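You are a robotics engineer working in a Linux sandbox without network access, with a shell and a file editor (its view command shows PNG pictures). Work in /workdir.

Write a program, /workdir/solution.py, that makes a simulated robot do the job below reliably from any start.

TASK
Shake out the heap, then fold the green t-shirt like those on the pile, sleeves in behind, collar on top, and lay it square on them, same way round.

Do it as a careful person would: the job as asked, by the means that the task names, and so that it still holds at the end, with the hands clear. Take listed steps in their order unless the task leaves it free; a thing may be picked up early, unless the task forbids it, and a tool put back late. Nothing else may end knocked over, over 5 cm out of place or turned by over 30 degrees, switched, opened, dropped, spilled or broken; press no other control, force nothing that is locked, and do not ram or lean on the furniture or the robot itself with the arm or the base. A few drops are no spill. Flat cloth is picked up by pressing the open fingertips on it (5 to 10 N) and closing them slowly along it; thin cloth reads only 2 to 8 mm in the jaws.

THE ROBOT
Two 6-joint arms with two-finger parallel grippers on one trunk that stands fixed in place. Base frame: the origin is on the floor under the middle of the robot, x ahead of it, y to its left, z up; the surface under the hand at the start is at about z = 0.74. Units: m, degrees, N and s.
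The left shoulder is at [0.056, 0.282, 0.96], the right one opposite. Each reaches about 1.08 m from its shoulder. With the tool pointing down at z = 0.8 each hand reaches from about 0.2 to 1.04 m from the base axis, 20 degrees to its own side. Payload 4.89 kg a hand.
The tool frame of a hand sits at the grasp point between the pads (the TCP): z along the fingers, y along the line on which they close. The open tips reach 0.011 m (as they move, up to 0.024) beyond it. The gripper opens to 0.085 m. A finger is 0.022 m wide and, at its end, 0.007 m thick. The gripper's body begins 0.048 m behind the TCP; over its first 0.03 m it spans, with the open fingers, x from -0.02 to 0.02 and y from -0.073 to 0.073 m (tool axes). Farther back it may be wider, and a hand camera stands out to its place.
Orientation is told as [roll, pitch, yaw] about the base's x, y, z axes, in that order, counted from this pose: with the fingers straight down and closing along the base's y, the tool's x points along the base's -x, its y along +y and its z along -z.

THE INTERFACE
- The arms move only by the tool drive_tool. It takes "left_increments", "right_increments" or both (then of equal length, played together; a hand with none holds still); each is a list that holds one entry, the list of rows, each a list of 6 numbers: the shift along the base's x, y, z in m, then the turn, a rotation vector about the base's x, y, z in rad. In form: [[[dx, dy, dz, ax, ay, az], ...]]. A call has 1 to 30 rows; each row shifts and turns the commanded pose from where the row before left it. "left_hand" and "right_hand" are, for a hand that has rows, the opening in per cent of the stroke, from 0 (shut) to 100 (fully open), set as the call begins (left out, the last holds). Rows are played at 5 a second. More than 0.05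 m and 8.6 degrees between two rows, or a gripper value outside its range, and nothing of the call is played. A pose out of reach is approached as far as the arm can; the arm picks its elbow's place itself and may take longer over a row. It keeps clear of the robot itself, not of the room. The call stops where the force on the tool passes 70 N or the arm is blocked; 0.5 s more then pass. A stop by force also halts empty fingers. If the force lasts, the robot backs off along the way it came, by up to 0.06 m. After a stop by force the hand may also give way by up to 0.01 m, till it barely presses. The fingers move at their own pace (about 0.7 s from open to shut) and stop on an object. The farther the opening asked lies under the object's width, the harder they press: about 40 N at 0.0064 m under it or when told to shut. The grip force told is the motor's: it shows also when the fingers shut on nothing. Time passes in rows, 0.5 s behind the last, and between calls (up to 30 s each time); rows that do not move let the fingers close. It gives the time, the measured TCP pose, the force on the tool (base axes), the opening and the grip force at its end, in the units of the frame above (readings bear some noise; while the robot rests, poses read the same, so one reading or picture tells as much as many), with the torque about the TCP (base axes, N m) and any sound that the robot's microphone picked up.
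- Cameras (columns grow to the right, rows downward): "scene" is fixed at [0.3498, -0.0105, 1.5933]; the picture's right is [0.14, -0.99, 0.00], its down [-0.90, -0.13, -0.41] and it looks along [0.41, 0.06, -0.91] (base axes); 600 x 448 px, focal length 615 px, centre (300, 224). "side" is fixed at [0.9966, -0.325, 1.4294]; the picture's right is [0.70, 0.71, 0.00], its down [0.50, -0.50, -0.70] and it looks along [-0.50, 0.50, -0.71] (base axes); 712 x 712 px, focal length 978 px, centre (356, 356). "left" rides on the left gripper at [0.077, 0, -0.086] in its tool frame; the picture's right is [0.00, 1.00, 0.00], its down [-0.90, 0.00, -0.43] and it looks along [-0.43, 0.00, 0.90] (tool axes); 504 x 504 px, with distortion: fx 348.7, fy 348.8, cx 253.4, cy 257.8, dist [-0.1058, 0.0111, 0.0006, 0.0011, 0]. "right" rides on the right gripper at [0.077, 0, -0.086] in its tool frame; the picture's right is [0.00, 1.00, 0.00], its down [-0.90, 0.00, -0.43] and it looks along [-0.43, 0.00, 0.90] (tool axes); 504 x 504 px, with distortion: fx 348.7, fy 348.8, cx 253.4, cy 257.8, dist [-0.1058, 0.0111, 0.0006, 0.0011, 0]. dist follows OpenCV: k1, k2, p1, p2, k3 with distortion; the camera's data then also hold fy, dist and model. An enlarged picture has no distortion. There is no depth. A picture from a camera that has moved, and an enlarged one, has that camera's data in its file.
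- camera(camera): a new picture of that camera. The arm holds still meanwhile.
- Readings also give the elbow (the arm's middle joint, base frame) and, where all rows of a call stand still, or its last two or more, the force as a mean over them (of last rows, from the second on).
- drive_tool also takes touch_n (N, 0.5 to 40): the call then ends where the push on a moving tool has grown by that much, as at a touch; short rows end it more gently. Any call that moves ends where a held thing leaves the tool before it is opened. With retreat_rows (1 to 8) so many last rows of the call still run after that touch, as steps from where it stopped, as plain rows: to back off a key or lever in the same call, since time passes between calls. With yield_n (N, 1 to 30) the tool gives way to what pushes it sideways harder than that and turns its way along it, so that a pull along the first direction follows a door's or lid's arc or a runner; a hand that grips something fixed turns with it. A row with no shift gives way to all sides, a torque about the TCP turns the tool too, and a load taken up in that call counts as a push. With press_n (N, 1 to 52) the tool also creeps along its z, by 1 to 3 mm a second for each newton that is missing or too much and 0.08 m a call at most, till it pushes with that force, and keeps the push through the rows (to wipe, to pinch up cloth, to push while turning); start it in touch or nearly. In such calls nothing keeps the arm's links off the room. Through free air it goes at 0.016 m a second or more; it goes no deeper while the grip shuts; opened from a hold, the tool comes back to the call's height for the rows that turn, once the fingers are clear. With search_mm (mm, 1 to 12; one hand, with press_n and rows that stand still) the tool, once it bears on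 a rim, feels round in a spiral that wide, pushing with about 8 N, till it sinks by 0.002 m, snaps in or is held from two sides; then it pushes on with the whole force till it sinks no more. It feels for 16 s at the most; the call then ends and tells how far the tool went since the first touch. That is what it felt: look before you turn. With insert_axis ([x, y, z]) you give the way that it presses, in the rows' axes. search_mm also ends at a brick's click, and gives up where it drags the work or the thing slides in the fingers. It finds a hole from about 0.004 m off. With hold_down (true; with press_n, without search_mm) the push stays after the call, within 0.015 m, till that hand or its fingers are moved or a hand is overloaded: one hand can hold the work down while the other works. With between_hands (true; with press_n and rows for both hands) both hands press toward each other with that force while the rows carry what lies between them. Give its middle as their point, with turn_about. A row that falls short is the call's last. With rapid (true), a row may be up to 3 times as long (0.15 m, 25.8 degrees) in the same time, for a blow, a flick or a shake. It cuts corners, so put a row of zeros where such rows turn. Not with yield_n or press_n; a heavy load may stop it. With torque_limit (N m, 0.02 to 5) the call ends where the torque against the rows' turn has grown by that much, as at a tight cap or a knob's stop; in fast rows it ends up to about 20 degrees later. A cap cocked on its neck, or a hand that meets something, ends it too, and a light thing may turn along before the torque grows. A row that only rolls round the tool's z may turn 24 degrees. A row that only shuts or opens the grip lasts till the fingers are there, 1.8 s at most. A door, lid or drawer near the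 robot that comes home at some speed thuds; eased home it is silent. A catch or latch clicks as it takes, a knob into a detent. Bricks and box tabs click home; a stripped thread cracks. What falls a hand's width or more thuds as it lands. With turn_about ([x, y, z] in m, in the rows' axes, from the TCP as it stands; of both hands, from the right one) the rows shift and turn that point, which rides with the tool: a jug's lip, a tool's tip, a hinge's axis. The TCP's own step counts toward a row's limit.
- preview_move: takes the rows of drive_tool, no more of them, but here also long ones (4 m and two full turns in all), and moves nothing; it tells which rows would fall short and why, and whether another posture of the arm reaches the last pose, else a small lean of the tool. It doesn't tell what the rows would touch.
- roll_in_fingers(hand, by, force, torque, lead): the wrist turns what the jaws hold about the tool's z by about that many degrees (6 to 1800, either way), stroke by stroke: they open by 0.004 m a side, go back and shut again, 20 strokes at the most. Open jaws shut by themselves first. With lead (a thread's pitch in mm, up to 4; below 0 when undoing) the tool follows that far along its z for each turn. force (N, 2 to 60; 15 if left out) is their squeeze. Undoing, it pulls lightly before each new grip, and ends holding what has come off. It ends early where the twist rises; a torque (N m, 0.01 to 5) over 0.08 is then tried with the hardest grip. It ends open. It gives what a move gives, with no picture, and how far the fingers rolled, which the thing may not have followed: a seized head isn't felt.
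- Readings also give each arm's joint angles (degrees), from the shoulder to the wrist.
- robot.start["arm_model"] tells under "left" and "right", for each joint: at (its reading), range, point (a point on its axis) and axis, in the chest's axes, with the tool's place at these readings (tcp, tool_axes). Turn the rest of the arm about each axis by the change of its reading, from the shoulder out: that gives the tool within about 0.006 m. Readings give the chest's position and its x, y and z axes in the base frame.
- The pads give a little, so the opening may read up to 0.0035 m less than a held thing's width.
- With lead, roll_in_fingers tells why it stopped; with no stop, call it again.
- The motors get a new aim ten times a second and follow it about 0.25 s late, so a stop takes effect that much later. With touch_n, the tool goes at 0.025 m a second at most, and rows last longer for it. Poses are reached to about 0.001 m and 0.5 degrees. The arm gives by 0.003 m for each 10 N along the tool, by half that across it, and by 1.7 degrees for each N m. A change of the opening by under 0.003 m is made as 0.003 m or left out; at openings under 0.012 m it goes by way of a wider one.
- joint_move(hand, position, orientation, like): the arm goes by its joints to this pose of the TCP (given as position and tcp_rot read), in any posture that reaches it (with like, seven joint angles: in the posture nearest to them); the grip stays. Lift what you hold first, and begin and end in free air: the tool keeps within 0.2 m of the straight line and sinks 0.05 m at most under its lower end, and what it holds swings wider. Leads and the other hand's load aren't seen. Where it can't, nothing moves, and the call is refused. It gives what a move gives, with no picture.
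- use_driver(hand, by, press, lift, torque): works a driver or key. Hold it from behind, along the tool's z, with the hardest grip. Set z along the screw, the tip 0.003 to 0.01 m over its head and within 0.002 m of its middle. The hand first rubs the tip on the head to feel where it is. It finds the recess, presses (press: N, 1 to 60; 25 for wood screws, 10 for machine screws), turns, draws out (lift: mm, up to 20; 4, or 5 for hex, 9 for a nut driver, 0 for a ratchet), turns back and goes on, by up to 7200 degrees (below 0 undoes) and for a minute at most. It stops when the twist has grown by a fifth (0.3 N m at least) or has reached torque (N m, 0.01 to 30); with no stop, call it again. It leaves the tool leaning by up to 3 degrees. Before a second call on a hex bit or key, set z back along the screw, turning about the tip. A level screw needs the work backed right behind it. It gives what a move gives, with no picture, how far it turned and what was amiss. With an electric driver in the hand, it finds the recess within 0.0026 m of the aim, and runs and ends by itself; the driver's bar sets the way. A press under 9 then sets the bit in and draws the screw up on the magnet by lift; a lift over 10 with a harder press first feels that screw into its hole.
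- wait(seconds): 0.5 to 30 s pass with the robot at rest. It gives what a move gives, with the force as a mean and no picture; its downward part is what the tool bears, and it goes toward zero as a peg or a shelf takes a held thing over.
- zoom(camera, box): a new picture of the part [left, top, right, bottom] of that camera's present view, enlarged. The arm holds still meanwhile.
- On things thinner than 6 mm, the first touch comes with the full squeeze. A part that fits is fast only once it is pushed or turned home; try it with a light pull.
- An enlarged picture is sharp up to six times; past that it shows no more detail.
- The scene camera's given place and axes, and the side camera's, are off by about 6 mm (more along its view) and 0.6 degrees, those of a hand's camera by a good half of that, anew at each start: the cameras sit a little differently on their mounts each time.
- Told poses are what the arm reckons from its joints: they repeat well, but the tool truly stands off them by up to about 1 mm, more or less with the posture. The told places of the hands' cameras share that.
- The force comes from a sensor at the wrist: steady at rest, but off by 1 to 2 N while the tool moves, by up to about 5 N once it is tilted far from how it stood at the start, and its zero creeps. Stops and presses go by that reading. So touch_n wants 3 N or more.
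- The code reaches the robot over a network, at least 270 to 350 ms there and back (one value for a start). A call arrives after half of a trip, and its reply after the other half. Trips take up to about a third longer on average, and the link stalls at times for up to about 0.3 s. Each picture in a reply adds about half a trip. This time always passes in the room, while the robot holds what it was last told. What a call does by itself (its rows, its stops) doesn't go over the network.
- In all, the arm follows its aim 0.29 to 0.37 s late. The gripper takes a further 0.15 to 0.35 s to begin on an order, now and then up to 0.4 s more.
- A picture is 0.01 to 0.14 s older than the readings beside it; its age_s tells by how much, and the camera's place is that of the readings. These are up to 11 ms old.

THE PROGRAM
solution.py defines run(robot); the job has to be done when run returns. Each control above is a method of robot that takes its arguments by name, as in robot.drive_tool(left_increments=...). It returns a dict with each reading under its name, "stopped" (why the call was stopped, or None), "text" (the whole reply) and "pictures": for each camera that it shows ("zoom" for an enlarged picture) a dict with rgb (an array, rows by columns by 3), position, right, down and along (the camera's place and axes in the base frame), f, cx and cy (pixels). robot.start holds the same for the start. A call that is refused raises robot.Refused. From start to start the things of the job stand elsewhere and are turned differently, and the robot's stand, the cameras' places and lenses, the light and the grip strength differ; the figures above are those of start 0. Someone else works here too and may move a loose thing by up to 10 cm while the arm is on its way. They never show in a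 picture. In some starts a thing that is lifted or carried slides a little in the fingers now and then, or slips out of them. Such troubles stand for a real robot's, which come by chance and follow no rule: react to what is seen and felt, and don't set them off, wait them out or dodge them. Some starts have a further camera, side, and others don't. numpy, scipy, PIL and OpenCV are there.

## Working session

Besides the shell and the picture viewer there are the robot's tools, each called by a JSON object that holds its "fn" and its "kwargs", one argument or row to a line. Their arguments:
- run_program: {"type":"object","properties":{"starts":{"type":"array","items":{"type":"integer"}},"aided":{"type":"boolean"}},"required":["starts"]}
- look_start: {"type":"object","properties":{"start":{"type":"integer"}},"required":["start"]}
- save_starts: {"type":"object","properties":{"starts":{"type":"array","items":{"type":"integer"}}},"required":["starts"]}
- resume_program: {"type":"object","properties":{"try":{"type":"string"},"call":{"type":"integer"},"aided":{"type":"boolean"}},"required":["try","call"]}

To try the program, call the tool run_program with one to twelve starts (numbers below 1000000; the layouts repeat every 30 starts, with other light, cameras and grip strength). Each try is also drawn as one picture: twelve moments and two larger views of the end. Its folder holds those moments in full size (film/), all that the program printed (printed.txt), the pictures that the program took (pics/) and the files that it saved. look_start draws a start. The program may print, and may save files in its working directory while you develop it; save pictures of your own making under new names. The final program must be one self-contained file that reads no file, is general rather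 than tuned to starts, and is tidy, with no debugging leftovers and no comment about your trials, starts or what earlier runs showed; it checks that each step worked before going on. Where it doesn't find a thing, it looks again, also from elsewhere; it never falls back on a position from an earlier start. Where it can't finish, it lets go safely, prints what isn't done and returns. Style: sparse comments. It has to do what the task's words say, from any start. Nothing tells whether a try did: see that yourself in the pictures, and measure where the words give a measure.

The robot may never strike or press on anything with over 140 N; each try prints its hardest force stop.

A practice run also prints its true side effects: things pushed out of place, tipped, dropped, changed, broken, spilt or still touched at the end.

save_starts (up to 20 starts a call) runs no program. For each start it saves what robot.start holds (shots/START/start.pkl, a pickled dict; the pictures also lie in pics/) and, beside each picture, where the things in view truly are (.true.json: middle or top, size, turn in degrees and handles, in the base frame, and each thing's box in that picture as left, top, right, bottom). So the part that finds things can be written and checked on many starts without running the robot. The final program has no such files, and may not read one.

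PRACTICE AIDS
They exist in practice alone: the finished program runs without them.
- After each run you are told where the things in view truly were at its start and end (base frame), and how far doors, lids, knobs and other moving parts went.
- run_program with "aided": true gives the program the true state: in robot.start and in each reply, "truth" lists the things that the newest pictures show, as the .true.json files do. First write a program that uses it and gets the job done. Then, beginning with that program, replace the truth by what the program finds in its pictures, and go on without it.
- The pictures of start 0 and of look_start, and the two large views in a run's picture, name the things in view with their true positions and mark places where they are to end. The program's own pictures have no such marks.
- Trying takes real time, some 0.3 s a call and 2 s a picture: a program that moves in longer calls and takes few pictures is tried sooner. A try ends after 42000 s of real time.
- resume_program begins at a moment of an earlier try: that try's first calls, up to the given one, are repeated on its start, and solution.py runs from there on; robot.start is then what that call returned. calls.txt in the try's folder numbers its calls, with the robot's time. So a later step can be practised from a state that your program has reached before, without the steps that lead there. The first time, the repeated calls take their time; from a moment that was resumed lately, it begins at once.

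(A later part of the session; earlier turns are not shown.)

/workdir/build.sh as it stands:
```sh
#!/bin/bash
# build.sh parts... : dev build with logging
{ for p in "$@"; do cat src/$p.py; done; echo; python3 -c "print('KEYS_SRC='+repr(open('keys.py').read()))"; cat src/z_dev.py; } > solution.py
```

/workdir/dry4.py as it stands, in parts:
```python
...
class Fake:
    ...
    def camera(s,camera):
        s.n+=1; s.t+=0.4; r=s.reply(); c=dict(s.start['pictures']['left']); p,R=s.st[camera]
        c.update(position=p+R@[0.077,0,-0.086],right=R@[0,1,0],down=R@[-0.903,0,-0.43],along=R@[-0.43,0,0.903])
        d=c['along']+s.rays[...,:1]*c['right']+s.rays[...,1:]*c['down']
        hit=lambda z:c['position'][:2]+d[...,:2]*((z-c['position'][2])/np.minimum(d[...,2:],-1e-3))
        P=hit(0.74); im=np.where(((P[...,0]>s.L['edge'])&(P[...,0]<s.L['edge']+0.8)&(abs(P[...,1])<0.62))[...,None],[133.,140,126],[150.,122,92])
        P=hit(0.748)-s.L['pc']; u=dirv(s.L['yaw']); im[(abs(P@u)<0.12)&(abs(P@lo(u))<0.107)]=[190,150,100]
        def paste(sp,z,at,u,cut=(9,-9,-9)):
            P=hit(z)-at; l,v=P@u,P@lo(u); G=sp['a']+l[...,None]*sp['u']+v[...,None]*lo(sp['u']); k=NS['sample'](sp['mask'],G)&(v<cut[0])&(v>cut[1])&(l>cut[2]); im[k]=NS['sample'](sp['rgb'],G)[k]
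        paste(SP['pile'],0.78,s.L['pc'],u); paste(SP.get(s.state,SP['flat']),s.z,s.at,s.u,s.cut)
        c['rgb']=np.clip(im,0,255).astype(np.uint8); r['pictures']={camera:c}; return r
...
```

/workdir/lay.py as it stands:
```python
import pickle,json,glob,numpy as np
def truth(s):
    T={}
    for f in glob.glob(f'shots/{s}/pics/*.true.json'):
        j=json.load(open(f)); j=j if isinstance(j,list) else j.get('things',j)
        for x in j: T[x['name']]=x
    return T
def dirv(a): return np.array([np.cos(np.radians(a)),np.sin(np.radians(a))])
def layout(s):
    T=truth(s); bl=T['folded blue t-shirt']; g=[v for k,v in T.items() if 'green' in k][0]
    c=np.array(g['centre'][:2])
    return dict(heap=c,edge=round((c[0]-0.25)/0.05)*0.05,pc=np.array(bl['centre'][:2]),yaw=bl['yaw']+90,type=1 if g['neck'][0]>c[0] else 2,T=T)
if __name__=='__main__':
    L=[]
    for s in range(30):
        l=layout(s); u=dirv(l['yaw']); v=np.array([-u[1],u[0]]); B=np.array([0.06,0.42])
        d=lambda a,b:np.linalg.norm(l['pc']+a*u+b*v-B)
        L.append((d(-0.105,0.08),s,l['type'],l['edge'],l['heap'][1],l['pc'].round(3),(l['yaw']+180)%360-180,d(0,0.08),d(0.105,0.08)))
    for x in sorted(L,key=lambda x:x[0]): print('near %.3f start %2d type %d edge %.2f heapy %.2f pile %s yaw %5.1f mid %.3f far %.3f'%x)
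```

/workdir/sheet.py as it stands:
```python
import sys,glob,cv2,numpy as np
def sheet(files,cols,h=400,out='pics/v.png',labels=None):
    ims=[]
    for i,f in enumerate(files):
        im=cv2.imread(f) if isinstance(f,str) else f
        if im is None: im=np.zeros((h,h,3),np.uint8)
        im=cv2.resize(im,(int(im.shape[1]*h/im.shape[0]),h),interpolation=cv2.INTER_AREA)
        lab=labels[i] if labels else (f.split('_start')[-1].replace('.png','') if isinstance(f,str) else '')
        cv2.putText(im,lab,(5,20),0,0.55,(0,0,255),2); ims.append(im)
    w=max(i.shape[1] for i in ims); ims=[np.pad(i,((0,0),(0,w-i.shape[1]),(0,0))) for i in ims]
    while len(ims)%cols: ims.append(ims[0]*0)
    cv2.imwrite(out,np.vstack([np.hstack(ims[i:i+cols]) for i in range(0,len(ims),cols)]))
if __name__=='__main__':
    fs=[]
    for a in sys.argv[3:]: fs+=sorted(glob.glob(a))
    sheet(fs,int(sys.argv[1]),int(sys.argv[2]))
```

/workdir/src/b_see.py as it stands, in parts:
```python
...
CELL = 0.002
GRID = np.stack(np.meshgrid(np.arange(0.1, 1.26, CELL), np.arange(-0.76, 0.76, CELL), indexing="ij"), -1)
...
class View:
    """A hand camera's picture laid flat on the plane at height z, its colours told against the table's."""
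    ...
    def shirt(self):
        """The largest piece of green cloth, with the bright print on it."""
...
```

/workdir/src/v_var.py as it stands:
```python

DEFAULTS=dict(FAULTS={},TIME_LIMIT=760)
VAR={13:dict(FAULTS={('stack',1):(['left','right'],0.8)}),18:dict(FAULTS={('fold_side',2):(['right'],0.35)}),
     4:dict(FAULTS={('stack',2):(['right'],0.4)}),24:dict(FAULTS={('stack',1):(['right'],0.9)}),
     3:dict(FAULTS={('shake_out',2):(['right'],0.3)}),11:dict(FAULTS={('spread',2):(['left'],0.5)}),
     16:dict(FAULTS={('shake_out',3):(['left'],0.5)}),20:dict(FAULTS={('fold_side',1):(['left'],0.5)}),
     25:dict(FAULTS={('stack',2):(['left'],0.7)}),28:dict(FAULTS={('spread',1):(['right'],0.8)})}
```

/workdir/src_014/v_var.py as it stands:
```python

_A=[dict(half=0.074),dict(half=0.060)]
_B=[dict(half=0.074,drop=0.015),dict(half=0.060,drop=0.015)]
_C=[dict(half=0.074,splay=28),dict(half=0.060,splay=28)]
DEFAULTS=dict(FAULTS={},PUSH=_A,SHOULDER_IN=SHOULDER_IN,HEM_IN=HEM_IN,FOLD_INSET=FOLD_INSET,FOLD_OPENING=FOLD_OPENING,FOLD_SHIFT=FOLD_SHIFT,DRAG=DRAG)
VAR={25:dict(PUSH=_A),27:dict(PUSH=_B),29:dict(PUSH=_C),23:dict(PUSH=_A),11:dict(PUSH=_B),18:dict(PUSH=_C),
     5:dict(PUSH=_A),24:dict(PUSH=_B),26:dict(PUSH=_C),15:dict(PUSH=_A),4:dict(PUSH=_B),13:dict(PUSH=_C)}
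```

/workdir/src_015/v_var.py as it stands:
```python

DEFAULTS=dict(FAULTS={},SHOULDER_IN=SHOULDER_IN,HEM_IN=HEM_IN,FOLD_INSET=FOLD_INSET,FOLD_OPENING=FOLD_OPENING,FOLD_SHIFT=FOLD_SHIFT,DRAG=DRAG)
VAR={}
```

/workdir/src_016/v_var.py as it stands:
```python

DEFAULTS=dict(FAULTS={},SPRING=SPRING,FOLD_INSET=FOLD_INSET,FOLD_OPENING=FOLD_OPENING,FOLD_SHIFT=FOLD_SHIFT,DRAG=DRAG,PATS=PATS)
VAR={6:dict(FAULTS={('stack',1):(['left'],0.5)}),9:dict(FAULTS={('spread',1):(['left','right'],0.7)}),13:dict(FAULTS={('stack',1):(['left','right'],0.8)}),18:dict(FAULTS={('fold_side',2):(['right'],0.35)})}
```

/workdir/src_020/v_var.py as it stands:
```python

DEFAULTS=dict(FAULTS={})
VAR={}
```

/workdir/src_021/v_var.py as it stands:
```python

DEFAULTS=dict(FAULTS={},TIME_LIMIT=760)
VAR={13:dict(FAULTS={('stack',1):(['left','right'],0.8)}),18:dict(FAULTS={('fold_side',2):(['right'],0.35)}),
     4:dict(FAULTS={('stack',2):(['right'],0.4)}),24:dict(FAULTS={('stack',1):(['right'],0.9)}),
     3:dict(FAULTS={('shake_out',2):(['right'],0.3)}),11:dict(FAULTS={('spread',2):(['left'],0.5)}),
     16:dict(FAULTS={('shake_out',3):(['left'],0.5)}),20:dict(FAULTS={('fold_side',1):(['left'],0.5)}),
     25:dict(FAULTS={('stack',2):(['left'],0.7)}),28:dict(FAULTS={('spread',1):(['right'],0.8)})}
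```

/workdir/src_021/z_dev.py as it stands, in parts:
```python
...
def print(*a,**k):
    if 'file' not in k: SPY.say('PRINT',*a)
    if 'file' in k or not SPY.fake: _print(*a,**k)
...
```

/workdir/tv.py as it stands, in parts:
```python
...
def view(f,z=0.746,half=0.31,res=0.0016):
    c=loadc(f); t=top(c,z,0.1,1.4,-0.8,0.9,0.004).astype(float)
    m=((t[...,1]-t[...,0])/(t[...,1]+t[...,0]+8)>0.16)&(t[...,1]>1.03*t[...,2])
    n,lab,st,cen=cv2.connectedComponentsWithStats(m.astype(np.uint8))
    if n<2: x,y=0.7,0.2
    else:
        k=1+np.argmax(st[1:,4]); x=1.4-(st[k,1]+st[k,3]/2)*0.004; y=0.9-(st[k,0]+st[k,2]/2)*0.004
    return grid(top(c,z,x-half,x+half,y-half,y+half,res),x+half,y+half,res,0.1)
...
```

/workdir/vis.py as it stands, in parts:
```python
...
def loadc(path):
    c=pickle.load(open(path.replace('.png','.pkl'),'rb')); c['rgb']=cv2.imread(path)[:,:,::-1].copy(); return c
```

View /workdir/pics/v.png

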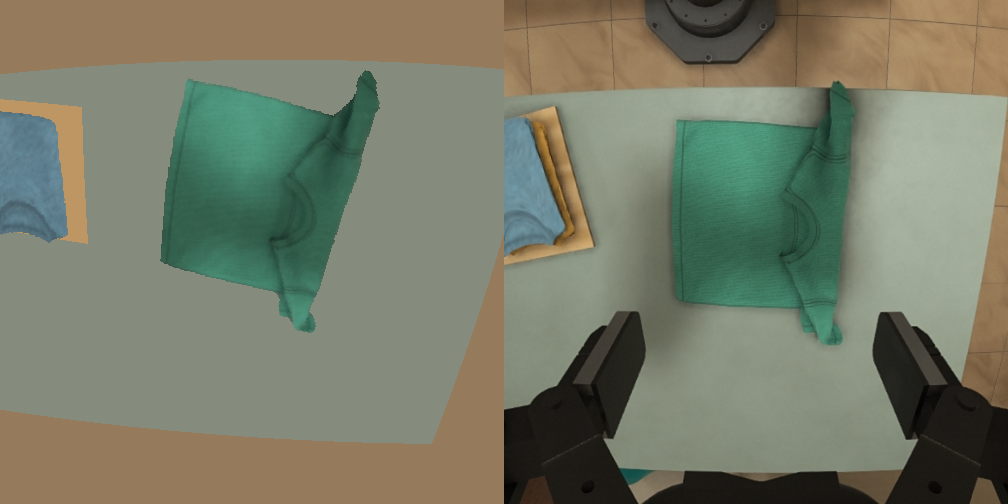

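```bash
cd /workdir && python3 - <<'E'
import numpy as np,cv2,vis,glob,re
exec(open('src/a_arm.py').read()+open('src/b_see.py').read())
c=vis.loadc('/tmp/dry/1/c09_lay_left.png'); g=View(c,0.746).shirt()
im=np.zeros(g.mask.shape+(3,),np.uint8); im[g.cloth]=(0,160,0); im[g.mask&~g.cloth]=(0,0,255)
cv2.imwrite('pics/v.png',im[::-1,::-1][100:480,150:600])
A=[]
for f in sorted(glob.glob('runs/01[3-9]_*/c*_lay_left.png')+glob.glob('runs/02*/c*_lay_left.png')):
    c=vis.loadc(f); g=View(c,0.746).shirt()
    if g is None or not g.whole: continue
    A.append(((g.mask&~g.cloth).sum()*CELL**2*1e4,f[5:-9]))
A.sort(); print(len(A)); print([round(a,1) for a,_ in A]); print([(round(a,1),f) for a,f in A if 5<a<40])
E
```

```text
169
[np.float64(0.0), np.float64(0.1), np.float64(0.2), np.float64(0.4), np.float64(0.4), np.float64(0.4), np.float64(0.5), np.float64(0.5), np.float64(0.5), np.float64(0.5), np.float64(0.6), np.float64(0.6), np.float64(0.6), np.float64(0.6), np.float64(0.6), np.float64(0.6), np.float64(0.7), np.float64(0.7), np.float64(0.7), np.float64(0.7), np.float64(0.7), np.float64(0.7), np.float64(0.7), np.float64(0.7), np.float64(0.7), np.float64(0.8), np.float64(0.8), np.float64(0.8), np.float64(0.8), np.float64(0.8), np.float64(0.8), np.float64(0.8), np.float64(0.8), np.float64(0.8), np.float64(0.8), np.float64(0.8), np.float64(0.8), np.float64(0.8), np.float64(0.8), np.float64(0.9), np.float64(0.9), np.float64(0.9), np.float64(0.9), np.float64(0.9), np.float64(0.9), np.float64(0.9), np.float64(1.0), np.float64(1.0), np.float64(1.0), np.float64(1.0), np.float64(1.0), np.float64(1.0), np.float64(1.0), np.float64(1.0), np.float64(1.0), np.float64(1.0), np.float64(1.0), np.float64(1.1), np.float64(1.1), np.float64(1.1), np.float64(1.1), np.float64(1.2), np.float64(1.2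), np.float64(1.4), np.float64(1.4), np.float64(1.4), np.float64(1.4), np.float64(1.6), np.float64(1.6), np.float64(1.7), np.float64(1.7), np.float64(3.0), np.float64(3.9), np.float64(12.0), np.float64(13.5), np.float64(17.5), np.float64(23.0), np.float64(24.0), np.float64(24.1), np.float64(24.7), np.float64(25.7), np.float64(33.4), np.float64(39.0), np.float64(42.3), np.float64(42.4), np.float64(44.3), np.float64(44.7), np.float64(46.8), np.float64(50.0), np.float64(52.9), np.float64(55.9), np.float64(58.8), np.float64(62.4), np.float64(62.7), np.float64(63.1), np.float64(65.4), np.float64(66.1), np.float64(66.5), np.float64(66.7), np.float64(67.4), np.float64(68.0), np.float64(70.8), np.float64(71.6), np.float64(72.4), np.float64(73.8), np.float64(74.5), np.float64(75.6), np.float64(75.9), np.float64(76.0), np.float64(76.4), np.float64(76.6), np.float64(76.6), np.float64(76.7), np.float64(77.1), np.float64(77.4), np.float64(77.8), np.float64(78.1), np.float64(78.2), np.float64(78.4), np.float64(78.4), np.float64(78.7), np.float64(78.7), np.float64(78.8), np.float64(78.8), np.float64(79.0), np.float64(79.1), np.float64(79.1), np.float64(79.2), np.float64(79.2), np.float64(79.2), np.float64(79.4), np.float64(79.4), np.float64(79.4), np.float64(79.5), np.float64(79.6), np.float64(79.6), np.float64(79.7), np.float64(79.8), np.float64(79.8), np.float64(79.9), np.float64(79.9), np.float64(80.0), np.float64(80.2), np.float64(80.4), np.float64(80.4), np.float64(80.6), np.float64(80.6), np.float64(80.8), np.float64(81.0), np.float64(81.0), np.float64(81.4), np.float64(81.4), np.float64(81.5), np.float64(81.8), np.float64(81.9), np.float64(82.0), np.float64(82.2), np.float64(82.2), np.float64(82.4), np.float64(83.0), np.float64(83.3), np.float64(83.6), np.float64(83.6), np.float64(84.0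), np.float64(84.1), np.float64(84.5), np.float64(85.4), np.float64(86.1), np.float64(90.1)]
[(np.float64(12.0), '016_start78/c38_lay'), (np.float64(13.5), '021_start108/c32_lay'), (np.float64(17.5), '014_start15/c45_lay'), (np.float64(23.0), '013_start2/c42_lay'), (np.float64(24.0), '021_start94/c45_lay'), (np.float64(24.1), '014_start15/c52_lay'), (np.float64(24.7), '021_start108/c35_lay'), (np.float64(25.7), '021_start94/c26_lay'), (np.float64(33.4), '016_start66/c40_lay'), (np.float64(39.0), '016_start78/c24_lay')]
```

View /workdir/pics/v.png

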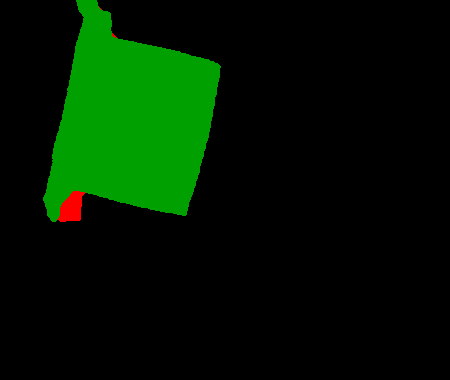

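```bash
cd /workdir && cat > t22.py <<'E'
"""where non-green area inside the shirt's mask comes from"""
import numpy as np,cv2,vis,glob,re,sys
from sheet import sheet
exec(open('src/a_arm.py').read()+open('src/b_see.py').read())
ims,lab,A=[],[],[]
for f in sorted(sum([glob.glob('runs/%s_*/c*_left.png'%g) for g in sys.argv[1:]],[])):
    if not re.search('_(lay|flat|mishap|off|heap|half|strip)_',f): continue
    c=vis.loadc(f); g=View(c,0.746).shirt()
    if g is None or not g.whole: continue
    odd=g.mask&~g.cloth; a=odd.sum()*CELL**2*1e4
    tab=(odd&g.view.table).sum()*CELL**2*1e4
    if 3<a<40 and 'heap' not in f:
        m=g.centre; im=vis.top(c,0.746,m[0]-.33,m[0]+.33,m[1]-.33,m[1]+.33,0.003)[:,:,::-1].copy()
        P=GRID[odd]; im[np.clip(((m[0]+.33-P[:,0])/.003).astype(int),0,len(im)-1),np.clip(((m[1]+.33-P[:,1])/.003).astype(int),0,len(im)-1),0]=255
        ims.append(im); lab.append(f.split('start')[1][:8]+' %.0f/%.0f'%(a,tab))
print(len(ims)); sheet(ims,7,220,labels=lab)
E
python3 t22.py '01[3-9]' '02?'
```

```text
19
```

View /workdir/pics/v.png

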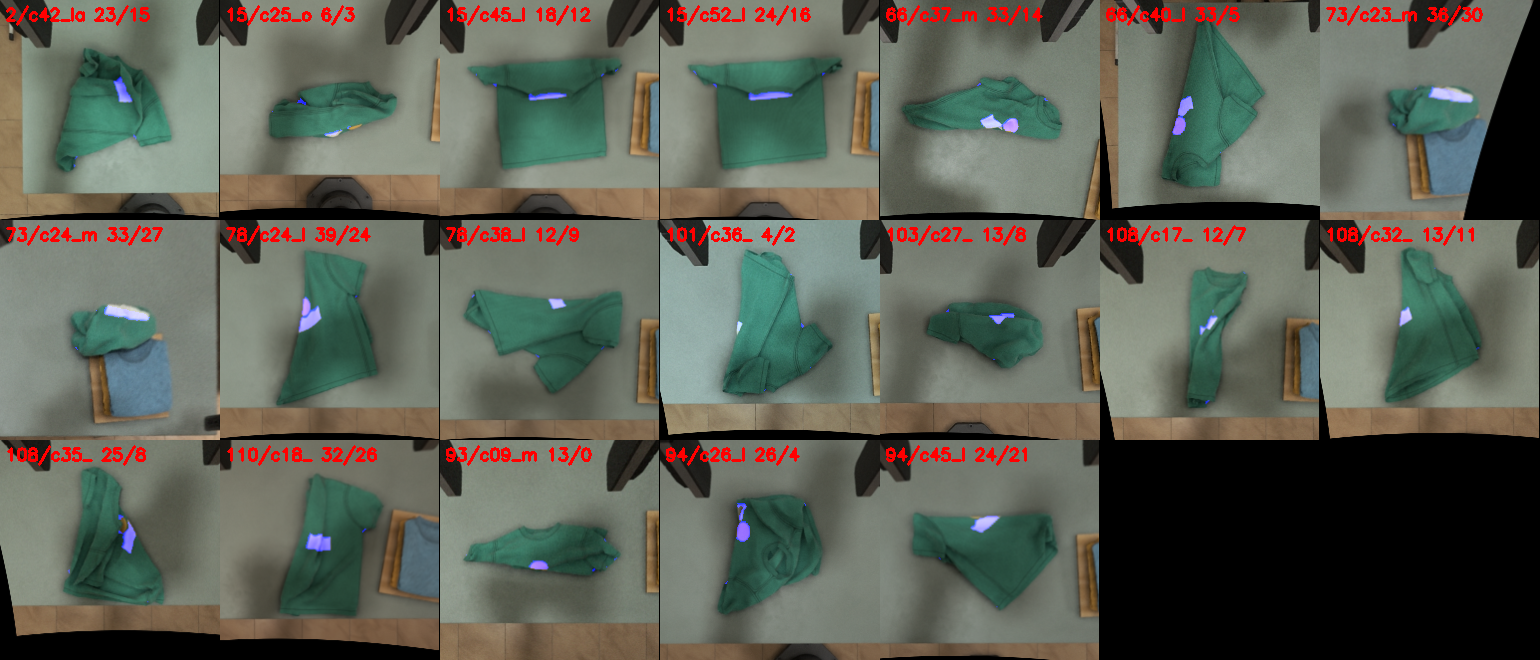

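```bash
cd /workdir && cat > t23.py <<'E'
import numpy as np,cv2,vis,glob,re,sys
exec(open('src/a_arm.py').read()+open('src/b_see.py').read())
R=[]
for f in sorted(sum([glob.glob('runs/%s_*/c*_left.png'%g) for g in sys.argv[1:]],[])):
    if not re.search('_(lay|flat)_',f): continue
    c=vis.loadc(f); v=View(c,0.746); g=v.shirt()
    if g is None or not g.whole: continue
    green=ndi.binary_opening(v.green); red=v.light-v.chroma[...,0]
    hull=cv2.convexHull(np.argwhere(g.mask.T).astype(np.int32)); inside=cv2.fillConvexPoly(np.zeros(green.shape,np.uint8),hull,1)>0
    around=ndi.gaussian_filter(red*green,10)/(ndi.gaussian_filter(1.0*green,10)+1e-6)
    thr=np.clip(np.log(228),around+0.72,around+0.95)
    tab=inside&~ndi.binary_dilation(g.mask,iterations=2)&(ndi.distance_transform_edt(~g.mask)<15)
    pr=ndi.binary_erosion(g.mask&~g.cloth,iterations=2)
    near=v.table&(ndi.distance_transform_edt(~g.mask)<40)&~g.mask
    if tab.sum()>100: R.append((np.percentile((red-thr)[tab],90),np.percentile(red[pr],10)-np.median(red[near]) if pr.sum()>200 else np.nan,np.median(red[pr])-np.median(red[near]) if pr.sum()>200 else np.nan,np.exp(np.median(red[near])),f[5:-9]))
M=np.array([r[:4] for r in R]); print(len(M)); print(np.nanpercentile(M,[0,5,50,95,99,100],axis=0).round(2)); print(sorted(R,key=lambda r:-r[0])[:5])
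E
python3 t23.py '01[3-9]' '02?'
```

```text
251
[[-3.9000e-01 -2.5000e-01  4.0000e-02  9.2370e+01]
 [-3.0000e-01  4.0000e-02  2.2000e-01  1.1207e+02]
 [-2.0000e-01  2.5000e-01  4.0000e-01  1.3319e+02]
 [-9.0000e-02  5.0000e-01  5.9000e-01  1.6278e+02]
 [-5.0000e-02  5.2000e-01  6.3000e-01  1.7289e+02]
 [ 2.0000e-02  6.3000e-01  6.7000e-01  1.7349e+02]]
[(np.float64(0.0227502764013455), nan, nan, np.float32(132.85818), '021_start108/c47_lay'), (np.float64(-0.019961513718564226), np.float32(0.18795347), np.float32(0.34348392), np.float32(159.11327), '016_start60/c14_flat'), (np.float64(-0.04756495872471262), np.float32(0.18666172), np.float32(0.29507732), np.float32(138.91507), '013_start15/c10_flat'), (np.float64(-0.04834232548742179), nan, nan, np.float32(135.97606), '014_start15/c45_lay'), (np.float64(-0.06568487580463211), np.float32(0.19975948), np.float32(0.30695724), np.float32(131.05713), '014_start15/c55_flat')]
```

```bash
cd /workdir && sed -i 's/\[133.,140,126\]/[106.,112,101]/' dry4.py && ./build.sh a_arm b_see c_job v_none && OMP_NUM_THREADS=1 timeout 550 python3 dry4.py | cut -c1-200; cp solution_020.py solution.py
```

```text
0 t 161 calls 92 cpu 6.4 down.up.flat.half.strip.done  [] ['FLAW None size [-4. 10.] edges [-5.  8.  1.  2.]', 'PRINT undone: None']
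1 t 163 calls 94 cpu 6.8 down.up.flat.half.strip.done  [] ['FLAW None size [-4. 10.] edges [-5.  8.  1.  2.]', 'PRINT undone: None']
2 t 161 calls 92 cpu 6.7 down.up.flat.half.strip.done  [] ['FLAW None size [-5.  9.] edges [-6.  8.  1.  2.]', 'PRINT undone: None']
3 t 164 calls 94 cpu 7.1 down.up.flat.half.strip.done  [] ['FLAW None size [-5. 11.] edges [-5.  9.  0.  3.]', 'PRINT undone: None']
4 t 134 calls 77 cpu 5.5 up.flat.half.strip.done  [] ['FLAW None size [-4. 10.] edges [-5.  7.  1.  3.]', 'PRINT undone: None']
5 t 138 calls 81 cpu 5.7 up.flat.half.strip.done  [] ['FLAW None size [-4.  9.] edges [ 1.  8. -5.  2.]', 'PRINT undone: None']
6 t 138 calls 81 cpu 5.8 up.flat.half.strip.done  [] ['FLAW None size [-4. 10.] edges [ 1.  8. -5.  2.]', 'PRINT undone: None']
7 t 134 calls 77 cpu 5.3 up.flat.half.strip.done  [] ['FLAW None size [-5. 10.] edges [-6.  8.  1.  2.]', 'PRINT undone: None']
8 t 163 calls 94 cpu 6.5 down.up.flat.half.strip.done  [] ['FLAW None size [-5. 10.] edges [-6.  7.  1.  2.]', 'PRINT undone: None']
9 t 135 calls 77 cpu 5.2 up.flat.half.strip.done  [] ['FLAW None size [-4.  8.] edges [-5.  7.  1.  1.]', 'PRINT undone: None']
10 t 159 calls 90 cpu 5.6 down.up.flat.half.strip.done  [(25, {'gap': np.float64(0.039)}), (28, {'gap': np.float64(0.039)})] ['FLAW None size [-4.  8.] edges [-6.  7.  1.  1.]', 'PRINT undone: None']
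11 t 139 calls 81 cpu 5.6 up.flat.half.strip.done  [] ['FLAW None size [-5.  9.] edges [-6.  8.  1.  2.]', 'PRINT undone: None']
12 t 134 calls 77 cpu 5.1 up.flat.half.strip.done  [] ['FLAW None size [-6.  8.] edges [-6.  7.  0.  0.]', 'PRINT undone: None']
13 t 137 calls 81 cpu 5.6 up.flat.half.strip.done  [] ['FLAW None size [-4.  9.] edges [-5.  8.  1.  1.]', 'PRINT undone: None']
14 t 134 calls 77 cpu 5.3 up.flat.half.strip.done  [] ['FLAW None size [-4.  9.] edges [-5.  8.  1.  1.]', 'PRINT undone: None']
15 t 134 calls 77 cpu 5.3 up.flat.half.strip.done  [] ['FLAW None size [-5.  9.] edges [-6.  7.  1.  2.]', 'PRINT undone: None']
16 t 139 calls 81 cpu 5.7 up.flat.half.strip.done  [] ['FLAW None size [-5. 11.] edges [-5.  8.  1.  3.]', 'PRINT undone: None']
17 t 160 calls 92 cpu 6.0 down.up.flat.half.strip.done  [] ['FLAW None size [-4. 10.] edges [-6.  7.  2.  3.]', 'PRINT undone: None']
18 t 136 calls 79 cpu 5.1 up.flat.half.strip.done  [] ['FLAW None size [-6.  9.] edges [-7.  8.  1.  0.]', 'PRINT undone: None']
19 t 138 calls 81 cpu 5.4 up.flat.half.strip.done  [] ['FLAW None size [-5. 11.] edges [ 0.  9. -5.  2.]', 'PRINT undone: None']
20 t 161 calls 92 cpu 6.0 down.up.flat.half.strip.done  [] ['FLAW None size [-5. 10.] edges [-6.  8.  2.  2.]', 'PRINT undone: None']
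21 t 162 calls 94 cpu 6.2 down.up.flat.half.strip.done  [] ['FLAW None size [-5. 10.] edges [-6.  7.  1.  2.]', 'PRINT undone: None']
22 t 160 calls 90 cpu 5.7 down.up.flat.half.strip.done  [(25, {'gap': np.float64(0.039)}), (28, {'gap': np.float64(0.039)})] ['FLAW None size [-5.  9.] edges [-5.  7.  1.  2.]', 'PRINT undone: None']
23 t 137 calls 81 cpu 5.5 up.flat.half.strip.done  [] ['FLAW None size [-4.  9.] edges [-5.  7.  1.  2.]', 'PRINT undone: None']
24 t 138 calls 81 cpu 5.5 up.flat.half.strip.done  [] ['FLAW None size [-5. 10.] edges [ 0.  9. -5.  1.]', 'PRINT undone: None']
25 t 134 calls 77 cpu 5.1 up.flat.half.strip.done  [] ['FLAW None size [-4. 10.] edges [-5.  8.  1.  2.]', 'PRINT undone: None']
26 t 138 calls 81 cpu 5.7 up.flat.half.strip.done  [] ['FLAW None size [-4. 10.] edges [ 1.  9. -5.  1.]', 'PRINT undone: None']
27 t 134 calls 77 cpu 5.1 up.flat.half.strip.done  [] ['FLAW None size [-4. 10.] edges [-5.  7.  1.  3.]', 'PRINT undone: None']
28 t 138 calls 81 cpu 5.7 up.flat.half.strip.done  [] ['FLAW None size [-4. 10.] edges [ 1.  9. -5.  1.]', 'PRINT undone: None']
29 t 134 calls 77 cpu 5.1 up.flat.half.strip.done  [] ['FLAW None size [-4. 10.] edges [-5.  7.  1.  3.]', 'PRINT undone: None']
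```

```bash
cd /workdir && rm -rf src_022 && cp -r src src_022 && sed -i 's/TIME_LIMIT=760)/TIME_LIMIT=860,REFOLD_TIME=380)/' src/v_var.py && cat src/v_var.py && ./build.sh a_arm b_see c_job v_var && python3 -c "import ast;ast.parse(open('solution.py').read())"
```

```text
DEFAULTS=dict(FAULTS={},TIME_LIMIT=860,REFOLD_TIME=380)
VAR={13:dict(FAULTS={('stack',1):(['left','right'],0.8)}),18:dict(FAULTS={('fold_side',2):(['right'],0.35)}),
     4:dict(FAULTS={('stack',2):(['right'],0.4)}),24:dict(FAULTS={('stack',1):(['right'],0.9)}),
     3:dict(FAULTS={('shake_out',2):(['right'],0.3)}),11:dict(FAULTS={('spread',2):(['left'],0.5)}),
     16:dict(FAULTS={('shake_out',3):(['left'],0.5)}),20:dict(FAULTS={('fold_side',1):(['left'],0.5)}),
     25:dict(FAULTS={('stack',2):(['left'],0.7)}),28:dict(FAULTS={('spread',1):(['right'],0.8)})}
```

{"fn": "run_program", "kwargs": {
  "starts": [153,154,161,163,166,168,170,174,175,178,152,162],
  "aided": true
}}

```text
start 153: the program ran to its end; ended at 249 s after 115 calls; force stops 0; side effects: none; picture: runs/022_start153/film.png
truly, at the start (base frame, m): green t-shirt middle [0.853, 0.179, 0.772], its own corners (two of the hem, then the upper outer ends) [[0.774, 0.175, 0.741], [0.846, 0.184, 0.741], [0.902, 0.081, 0.741], [0.798, 0.256, 0.741]], the middle of its top edge [0.937, 0.157, 0.745], 21% lying open; folded blue t-shirt middle [0.815, -0.235, 0.779], turned -89.0 degrees; folded yellow t-shirt middle [0.825, -0.231, 0.758], turned -91.0 degrees; linen board middle [0.82, -0.23, 0.744], turned -90.0 degrees
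truly, at the end (base frame, m): green t-shirt middle [0.809, -0.237, 0.804], its own corners (two of the hem, then the upper outer ends) [[0.924, -0.204, 0.805], [0.912, -0.28, 0.798], [0.859, -0.247, 0.804], [0.842, -0.222, 0.803]], the middle of its top edge [0.904, -0.222, 0.807], 26% lying open; folded blue t-shirt middle [0.815, -0.235, 0.779], turned -89.0 degrees; folded yellow t-shirt middle [0.825, -0.231, 0.758], turned -91.0 degrees; linen board middle [0.82, -0.23, 0.744], turned -90.0 degrees
Trying again: the cloth slipped out of the fingers
undone: None

start 154: the program ran to its end; ended at 182 s after 85 calls; force stops 0; side effects: none; picture: runs/022_start154/film.png
truly, at the start (base frame, m): green t-shirt middle [0.697, 0.061, 0.772], its own corners (two of the hem, then the upper outer ends) [[0.776, 0.066, 0.741], [0.704, 0.057, 0.741], [0.648, 0.159, 0.741], [0.752, -0.016, 0.741]], the middle of its top edge [0.613, 0.083, 0.745], 20% lying open; folded blue t-shirt middle [0.655, -0.33, 0.779], turned -86.0 degrees; folded yellow t-shirt middle [0.668, -0.324, 0.758], turned -89.0 degrees; linen board middle [0.66, -0.325, 0.744], turned -87.0 degrees
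truly, at the end (base frame, m): green t-shirt middle [0.655, -0.328, 0.806], its own corners (two of the hem, then the upper outer ends) [[0.733, -0.256, 0.801], [0.777, -0.361, 0.796], [0.699, -0.326, 0.795], [0.696, -0.311, 0.8]], the middle of its top edge [0.753, -0.304, 0.791], 26% lying open; folded blue t-shirt middle [0.655, -0.33, 0.779], turned -86.0 degrees; folded yellow t-shirt middle [0.668, -0.324, 0.758], turned -89.0 degrees; linen board middle [0.66, -0.325, 0.744], turned -87.0 degrees
undone: None

start 161: the program ran to its end; ended at 485 s after 212 calls; force stops 0; side effects: none; picture: runs/022_start161/film.png
truly, at the start (base frame, m): green t-shirt middle [0.847, 0.161, 0.772], its own corners (two of the hem, then the upper outer ends) [[0.926, 0.165, 0.741], [0.854, 0.156, 0.741], [0.798, 0.259, 0.741], [0.902, 0.084, 0.741]], the middle of its top edge [0.763, 0.183, 0.745], 20% lying open; folded blue t-shirt middle [0.75, -0.141, 0.779], turned -85.0 degrees; folded yellow t-shirt middle [0.762, -0.133, 0.758], turned -88.0 degrees; linen board middle [0.755, -0.136, 0.744], turned -86.0 degrees
truly, at the end (base frame, m): green t-shirt middle [0.743, -0.135, 0.803], its own corners (two of the hem, then the upper outer ends) [[0.829, -0.097, 0.799], [0.84, -0.178, 0.808], [0.795, -0.106, 0.81], [0.801, -0.141, 0.797]], the middle of its top edge [0.854, -0.119, 0.791], 27% lying open; folded blue t-shirt middle [0.75, -0.141, 0.779], turned -85.0 degrees; folded yellow t-shirt middle [0.762, -0.133, 0.758], turned -88.0 degrees; linen board middle [0.755, -0.136, 0.744], turned -86.0 degrees
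Trying again: the cloth slipped out of the fingers
undone: None

start 163: the program ran to its end; ended at 443 s after 200 calls; force stops 0; side effects: none; picture: runs/022_start163/film.png
truly, at the start (base frame, m): green t-shirt middle [0.747, 0.011, 0.772], its own corners (two of the hem, then the upper outer ends) [[0.826, 0.015, 0.741], [0.754, 0.006, 0.741], [0.698, 0.109, 0.741], [0.802, -0.066, 0.741]], the middle of its top edge [0.663, 0.033, 0.745], 20% lying open; folded blue t-shirt middle [0.666, -0.383, 0.779], turned -84.0 degrees; folded yellow t-shirt middle [0.677, -0.375, 0.758], turned -87.0 degrees; linen board middle [0.67, -0.378, 0.744], turned -86.0 degrees
truly, at the end (base frame, m): green t-shirt middle [0.658, -0.382, 0.807], its own corners (two of the hem, then the upper outer ends) [[0.766, -0.314, 0.801], [0.769, -0.436, 0.803], [0.692, -0.376, 0.797], [0.679, -0.386, 0.811]], the middle of its top edge [0.758, -0.368, 0.797], 26% lying open; folded blue t-shirt middle [0.665, -0.383, 0.779], turned -84.0 degrees; folded yellow t-shirt middle [0.677, -0.375, 0.758], turned -87.0 degrees; linen board middle [0.67, -0.378, 0.744], turned -86.0 degrees
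Trying again: the cloth slipped out of the fingers
undone: None

start 166: the program ran to its end; ended at 336 s after 141 calls; force stops 0; side effects: none; picture: runs/022_start166/film.png
truly, at the start (base frame, m): green t-shirt middle [0.847, 0.161, 0.772], its own corners (two of the hem, then the upper outer ends) [[0.926, 0.165, 0.741], [0.854, 0.156, 0.741], [0.798, 0.259, 0.741], [0.902, 0.084, 0.741]], the middle of its top edge [0.763, 0.183, 0.745], 20% lying open; folded blue t-shirt middle [0.755, -0.159, 0.779], turned -82.0 degrees; folded yellow t-shirt middle [0.766, -0.148, 0.758], turned -84.0 degrees; linen board middle [0.759, -0.154, 0.744], turned -83.0 degrees
truly, at the end (base frame, m): green t-shirt middle [0.75, -0.16, 0.806], its own corners (two of the hem, then the upper outer ends) [[0.849, -0.108, 0.792], [0.846, -0.179, 0.797], [0.792, -0.172, 0.801], [0.776, -0.149, 0.803]], the middle of its top edge [0.848, -0.144, 0.791], 25% lying open; folded blue t-shirt middle [0.755, -0.159, 0.779], turned -82.0 degrees; folded yellow t-shirt middle [0.766, -0.148, 0.758], turned -84.0 degrees; linen board middle [0.759, -0.154, 0.744], turned -83.0 degrees
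Trying again: the cloth slipped out of the fingers
Trying again: the cloth slipped out of the fingers
undone: None

start 168: the program ran to its end; ended at 419 s after 199 calls; force stops 0; side effects: none; picture: runs/022_start168/film.png
truly, at the start (base frame, m): green t-shirt middle [0.797, 0.111, 0.772], its own corners (two of the hem, then the upper outer ends) [[0.876, 0.115, 0.741], [0.804, 0.106, 0.741], [0.748, 0.209, 0.741], [0.852, 0.034, 0.741]], the middle of its top edge [0.713, 0.133, 0.745], 20% lying open; folded blue t-shirt middle [0.716, -0.244, 0.779], turned -92.0 degrees; folded yellow t-shirt middle [0.726, -0.242, 0.758], turned -94.0 degrees; linen board middle [0.722, -0.239, 0.744], turned -93.0 degrees
truly, at the end (base frame, m): green t-shirt middle [0.71, -0.244, 0.804], its own corners (two of the hem, then the upper outer ends) [[0.809, -0.234, 0.799], [0.809, -0.277, 0.796], [0.754, -0.259, 0.816], [0.753, -0.256, 0.799]], the middle of its top edge [0.813, -0.243, 0.802], 25% lying open; folded blue t-shirt middle [0.716, -0.244, 0.779], turned -92.0 degrees; folded yellow t-shirt middle [0.726, -0.242, 0.758], turned -94.0 degrees; linen board middle [0.722, -0.239, 0.744], turned -93.0 degrees
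Trying again: the cloth slipped out of the fingers
Folding it anew: the shirt is not folded to the pile's size
undone: None

start 170: the program ran to its end; ended at 339 s after 148 calls; force stops 0; side effects: none; picture: runs/022_start170/film.png
truly, at the start (base frame, m): green t-shirt middle [0.803, 0.129, 0.772], its own corners (two of the hem, then the upper outer ends) [[0.724, 0.125, 0.741], [0.796, 0.134, 0.741], [0.852, 0.031, 0.741], [0.748, 0.206, 0.741]], the middle of its top edge [0.887, 0.107, 0.745], 21% lying open; folded blue t-shirt middle [0.728, -0.282, 0.779], turned -99.0 degrees; folded yellow t-shirt middle [0.738, -0.285, 0.758], turned -101.0 degrees; linen board middle [0.734, -0.278, 0.744], turned -100.0 degrees
truly, at the end (base frame, m): green t-shirt middle [0.726, -0.283, 0.805], its own corners (two of the hem, then the upper outer ends) [[0.854, -0.26, 0.801], [0.831, -0.319, 0.804], [0.763, -0.285, 0.8], [0.773, -0.262, 0.797]], the middle of its top edge [0.815, -0.296, 0.805], 26% lying open; folded blue t-shirt middle [0.728, -0.282, 0.779], turned -99.0 degrees; folded yellow t-shirt middle [0.738, -0.285, 0.758], turned -101.0 degrees; linen board middle [0.734, -0.278, 0.744], turned -100.0 degrees
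Trying again: the cloth slipped out of the fingers
undone: None

start 174: the program ran to its end; ended at 453 s after 211 calls; force stops 0; side effects: none; picture: runs/022_start174/film.png
truly, at the start (base frame, m): green t-shirt middle [0.447, 0.011, 0.772], its own corners (two of the hem, then the upper outer ends) [[0.526, 0.016, 0.741], [0.454, 0.007, 0.741], [0.398, 0.109, 0.741], [0.502, -0.066, 0.741]], the middle of its top edge [0.363, 0.033, 0.745], 20% lying open; folded blue t-shirt middle [0.362, -0.327, 0.779], turned -96.0 degrees; folded yellow t-shirt middle [0.372, -0.33, 0.758], turned -99.0 degrees; linen board middle [0.368, -0.323, 0.744], turned -97.0 degrees
truly, at the end (base frame, m): green t-shirt middle [0.358, -0.327, 0.808], its own corners (two of the hem, then the upper outer ends) [[0.441, -0.32, 0.805], [0.443, -0.363, 0.799], [0.403, -0.326, 0.8], [0.398, -0.292, 0.799]], the middle of its top edge [0.459, -0.345, 0.791], 24% lying open; folded blue t-shirt middle [0.362, -0.327, 0.779], turned -96.0 degrees; folded yellow t-shirt middle [0.372, -0.33, 0.758], turned -99.0 degrees; linen board middle [0.368, -0.323, 0.744], turned -97.0 degrees
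Trying again: the cloth slipped out of the fingers
undone: None

start 175: the program ran to its end; ended at 164 s after 79 calls; force stops 0; side effects: none; picture: runs/022_start175/film.png
truly, at the start (base frame, m): green t-shirt middle [0.697, 0.061, 0.772], its own corners (two of the hem, then the upper outer ends) [[0.776, 0.065, 0.741], [0.704, 0.056, 0.741], [0.648, 0.159, 0.741], [0.752, -0.016, 0.741]], the middle of its top edge [0.613, 0.083, 0.745], 20% lying open; folded blue t-shirt middle [0.649, -0.332, 0.779], turned -79.0 degrees; folded yellow t-shirt middle [0.66, -0.319, 0.758], turned -81.0 degrees; linen board middle [0.653, -0.326, 0.744], turned -80.0 degrees
truly, at the end (base frame, m): green t-shirt middle [0.646, -0.332, 0.808], its own corners (two of the hem, then the upper outer ends) [[0.744, -0.282, 0.795], [0.744, -0.331, 0.802], [0.681, -0.343, 0.814], [0.685, -0.313, 0.8]], the middle of its top edge [0.748, -0.319, 0.796], 25% lying open; folded blue t-shirt middle [0.649, -0.332, 0.779], turned -79.0 degrees; folded yellow t-shirt middle [0.66, -0.319, 0.758], turned -81.0 degrees; linen board middle [0.653, -0.326, 0.744], turned -80.0 degrees
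undone: None

start 178: the program ran to its end; ended at 176 s after 83 calls; force stops 0; side effects: none; picture: runs/022_start178/film.png
truly, at the start (base frame, m): green t-shirt middle [0.447, 0.011, 0.772], its own corners (two of the hem, then the upper outer ends) [[0.526, 0.015, 0.741], [0.454, 0.006, 0.741], [0.398, 0.109, 0.741], [0.502, -0.066, 0.741]], the middle of its top edge [0.363, 0.033, 0.745], 20% lying open; folded blue t-shirt middle [0.415, -0.385, 0.779], turned -89.0 degrees; folded yellow t-shirt middle [0.425, -0.381, 0.758], turned -91.0 degrees; linen board middle [0.42, -0.38, 0.744], turned -90.0 degrees
truly, at the end (base frame, m): green t-shirt middle [0.41, -0.378, 0.808], its own corners (two of the hem, then the upper outer ends) [[0.507, -0.332, 0.793], [0.509, -0.443, 0.796], [0.456, -0.381, 0.814], [0.445, -0.377, 0.803]], the middle of its top edge [0.511, -0.373, 0.793], 24% lying open; folded blue t-shirt middle [0.415, -0.385, 0.779], turned -89.0 degrees; folded yellow t-shirt middle [0.425, -0.381, 0.758], turned -91.0 degrees; linen board middle [0.42, -0.38, 0.744], turned -90.0 degrees
undone: None

start 152: the program ran to its end; ended at 209 s after 98 calls; force stops 0; side effects: none; picture: runs/022_start152/film.png
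truly, at the start (base frame, m): green t-shirt middle [0.703, -0.021, 0.772], its own corners (two of the hem, then the upper outer ends) [[0.624, -0.025, 0.741], [0.696, -0.016, 0.741], [0.752, -0.119, 0.741], [0.648, 0.056, 0.741]], the middle of its top edge [0.787, -0.043, 0.745], 21% lying open; folded blue t-shirt middle [0.618, -0.389, 0.779], turned -72.0 degrees; folded yellow t-shirt middle [0.627, -0.378, 0.758], turned -75.0 degrees; linen board middle [0.621, -0.383, 0.744], turned -73.0 degrees
truly, at the end (base frame, m): green t-shirt middle [0.608, -0.4, 0.808], its own corners (two of the hem, then the upper outer ends) [[0.66, -0.339, 0.821], [0.69, -0.393, 0.81], [0.636, -0.379, 0.817], [0.647, -0.358, 0.8]], the middle of its top edge [0.703, -0.374, 0.791], 24% lying open; folded blue t-shirt middle [0.618, -0.389, 0.779], turned -72.0 degrees; folded yellow t-shirt middle [0.627, -0.378, 0.758], turned -75.0 degrees; linen board middle [0.621, -0.383, 0.744], turned -73.0 degrees
undone: None

start 162: the program ran to its end; ended at 183 s after 81 calls; force stops 0; side effects: none; picture: runs/022_start162/film.png
truly, at the start (base frame, m): green t-shirt middle [0.697, 0.061, 0.772], its own corners (two of the hem, then the upper outer ends) [[0.776, 0.065, 0.741], [0.704, 0.056, 0.741], [0.648, 0.159, 0.741], [0.752, -0.016, 0.741]], the middle of its top edge [0.613, 0.083, 0.745], 20% lying open; folded blue t-shirt middle [0.679, -0.333, 0.779], turned -90.0 degrees; folded yellow t-shirt middle [0.689, -0.33, 0.758], turned -93.0 degrees; linen board middle [0.684, -0.328, 0.744], turned -92.0 degrees
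truly, at the end (base frame, m): green t-shirt middle [0.673, -0.334, 0.805], its own corners (two of the hem, then the upper outer ends) [[0.768, -0.309, 0.803], [0.782, -0.375, 0.796], [0.709, -0.341, 0.797], [0.699, -0.321, 0.805]], the middle of its top edge [0.773, -0.335, 0.798], 25% lying open; folded blue t-shirt middle [0.679, -0.333, 0.779], turned -90.0 degrees; folded yellow t-shirt middle [0.689, -0.33, 0.758], turned -93.0 degrees; linen board middle [0.684, -0.328, 0.744], turned -92.0 degrees
undone: None
```

```bash
cd /workdir && cp solution_020.py solution.py && for d in runs/022_*; do echo $d $(grep -c . $d/log.txt) $(grep -E '^(FAULT|FLAW|PRINT)' $d/log.txt | cut -c1-110 | tr '\n' '|'); done; python3 meas.py '022_*' square_up_right 5
```

```text
runs/022_start152 132 FLAW None size [-7. -4.] edges [ -9. -10. 2. 7.]|PRINT undone: None|
runs/022_start153 154 FAULT shake_out (['right'], 0.3)|PRINT Trying again: the cloth slipped out of the fingers|FLAW None size [2. 3.] edges [ 5. -2. -3. 5.]|PRINT undone: None|
runs/022_start154 114 FAULT stack (['right'], 0.4)|FLAW None size [15. 9.] edges [15. 10. -0. -0.]|PRINT undone: None|
runs/022_start161 275 FAULT spread (['left'], 0.5)|PRINT Trying again: the cloth slipped out of the fingers|FLAW None size [-1. 6.] edges [ 2. 7. -3. -1.]|PRINT undone: None|
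runs/022_start162 110 FLAW None size [-1. -4.] edges [ 3. -4. -4. -1.]|PRINT undone: None|
runs/022_start163 261 FAULT stack (['left', 'right'], 0.8)|PRINT Trying again: the cloth slipped out of the fingers|FLAW None size [-4. 4.] edges [ 2. 3. -5. 1.]|PRINT undone: None|
runs/022_start166 187 FAULT shake_out (['left'], 0.5)|PRINT Trying again: the cloth slipped out of the fingers|PRINT Trying again: the cloth slipped out of the fingers|FLAW None size [-2. 4.] edges [ 2. 0. -4. 3.]|PRINT undone: None|
runs/022_start168 264 FAULT fold_side (['right'], 0.35)|PRINT Trying again: the cloth slipped out of the fingers|FLAW the shirt is not folded to the pile's size size [ -6. -27.] edges [ 2. -10. -8. -18.]|PRINT Folding it anew: the shirt is not folded to the pile's size|FLAW None size [-2. 1.] edges [ 2. 4. -5. -2.]|PRINT undone: None|
runs/022_start170 196 FAULT fold_side (['left'], 0.5)|PRINT Trying again: the cloth slipped out of the fingers|FLAW None size [6. 2.] edges [13. 1. -7. 1.]|PRINT undone: None|
runs/022_start174 274 FAULT stack (['right'], 0.9)|PRINT Trying again: the cloth slipped out of the fingers|FLAW None size [-5. -7.] edges [ 5. -7. -10. -0.]|PRINT undone: None|
runs/022_start175 108 FAULT stack (['left'], 0.7)|FLAW None size [-2. -1.] edges [ 5. 0. -7. -1.]|PRINT undone: None|
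runs/022_start178 113 FLAW None size [-15. -2.] edges [ -1. 2. -14. -4.]|PRINT undone: None|
152 far -19 near +3 left -18 right +16 | L 213 W 187 | widths 183 186 174 165 | top 0.835 open 0.25 neck [ 87 -15] corners [(-109, 71), (-106, -93), (96, -93), (86, 76)]
152 far -19 near +4 left -20 right +9 | L 214 W 178 | widths 174 177 168 166 | top 0.837 open 0.24 neck [ 85 -12] corners [(-110, 72), (-106, -93), (95, -90), (85, 77)]
153 far -5 near -8 left +1 right +11 | L 216 W 201 | widths 201 188 169 155 | top 0.832 open 0.27 neck [89  9] corners [(-110, 74), (-108, -77), (98, -101), (105, 78)]
153 far -5 near -8 left -5 right -2 | L 216 W 182 | widths 182 172 164 157 | top 0.832 open 0.26 neck [89 11] corners [(-111, 74), (-106, -79), (97, -89), (105, 79)]
154 far +5 near +5 left +25 right -2 | L 239 W 212 | widths 208 200 189 167 | top 0.836 open 0.27 neck [99 21] corners [(-112, 72), (-80, -92), (113, -71), (70, 116)]
154 far +5 near +5 left +10 right -2 | L 239 W 197 | widths 184 190 180 167 | top 0.836 open 0.26 neck [100  19] corners [(-112, 73), (-78, -93), (113, -71), (78, 98)]
161 far -3 near -6 left +14 right +1 | L 220 W 204 | widths 204 197 183 178 | top 0.822 open 0.29 neck [106  13] corners [(-106, 90), (-102, -83), (92, -93), (86, 106)]
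161 far -2 near -8 left +3 right -4 | L 219 W 188 | widths 186 185 176 179 | top 0.828 open 0.27 neck [106  13] corners [(-105, 90), (-102, -84), (91, -90), (102, 87)]
162 far +2 near -9 left +4 right +2 | L 222 W 195 | widths 193 186 175 160 | top 0.832 open 0.26 neck [97 -4] corners [(-106, 77), (-106, -80), (99, -91), (96, 82)]
162 far +1 near -9 left +0 right -11 | L 221 W 178 | widths 178 177 171 160 | top 0.832 open 0.25 neck [94 -2] corners [(-106, 77), (-105, -81), (98, -87), (95, 82)]
163 far -4 near -5 left +7 right +14 | L 220 W 210 | widths 210 200 190 175 | top 0.835 open 0.28 neck [95  4] corners [(-101, 84), (-99, -81), (103, -90), (98, 103)]
163 far -9 near -5 left +3 right +2 | L 215 W 194 | widths 178 184 186 176 | top 0.836 open 0.26 neck [94  5] corners [(-99, 85), (-99, -82), (99, -86), (93, 101)]
166 far -1 near -6 left +7 right +8 | L 222 W 204 | widths 202 192 172 156 | top 0.830 open 0.26 neck [97  3] corners [(-105, 72), (-98, -80), (91, -91), (78, 105)]
166 far -3 near -5 left -4 right -0 | L 221 W 185 | widths 184 181 169 157 | top 0.830 open 0.25 neck [94  2] corners [(-105, 72), (-97, -81), (93, -84), (88, 87)]
168 far -13 near -2 left -16 right -20 | L 214 W 153 | widths 146 151 138 52 | top 0.843 open 0.20 neck [93 13] corners [(-104, 60), (-100, -58), (108, -57), (96, 65)]
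168 far -9 near -3 left -1 right -7 | L 217 W 181 | widths 181 175 163 154 | top 0.828 open 0.25 neck [97  4] corners [(-107, 75), (-96, -78), (96, -82), (81, 100)]
170 far +6 near -14 left +1 right +11 | L 221 W 201 | widths 201 196 179 161 | top 0.831 open 0.27 neck [92 -3] corners [(-103, -81), (107, -88), (117, 77), (-95, 81)]
170 far +5 near -14 left -3 right -3 | L 220 W 183 | widths 180 178 175 162 | top 0.834 open 0.26 neck [88  0] corners [(-100, -83), (105, -77), (115, 80), (-96, 81)]
174 far +0 near -18 left -14 right +2 | L 211 W 177 | widths 174 169 167 158 | top 0.834 open 0.25 neck [98 -8] corners [(-92, -79), (98, -94), (103, 75), (-97, 77)]
174 far -1 near -17 left -14 right -4 | L 211 W 171 | widths 167 164 164 159 | top 0.834 open 0.24 neck [98 -8] corners [(-92, -80), (99, -92), (103, 75), (-97, 77)]
175 far -5 near -8 left +1 right -9 | L 216 W 181 | widths 180 173 168 158 | top 0.834 open 0.25 neck [100  -6] corners [(-93, 80), (-96, -79), (97, -83), (98, 86)]
178 far -9 near -11 left +10 right -4 | L 209 W 195 | widths 195 188 165 141 | top 0.835 open 0.25 neck [94 12] corners [(-106, 70), (-87, -67), (98, -80), (80, 111)]
178 far -8 near -11 left -2 right -6 | L 210 W 181 | widths 178 176 164 142 | top 0.836 open 0.24 neck [96 10] corners [(-106, 70), (-87, -67), (103, -73), (89, 92)]
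```

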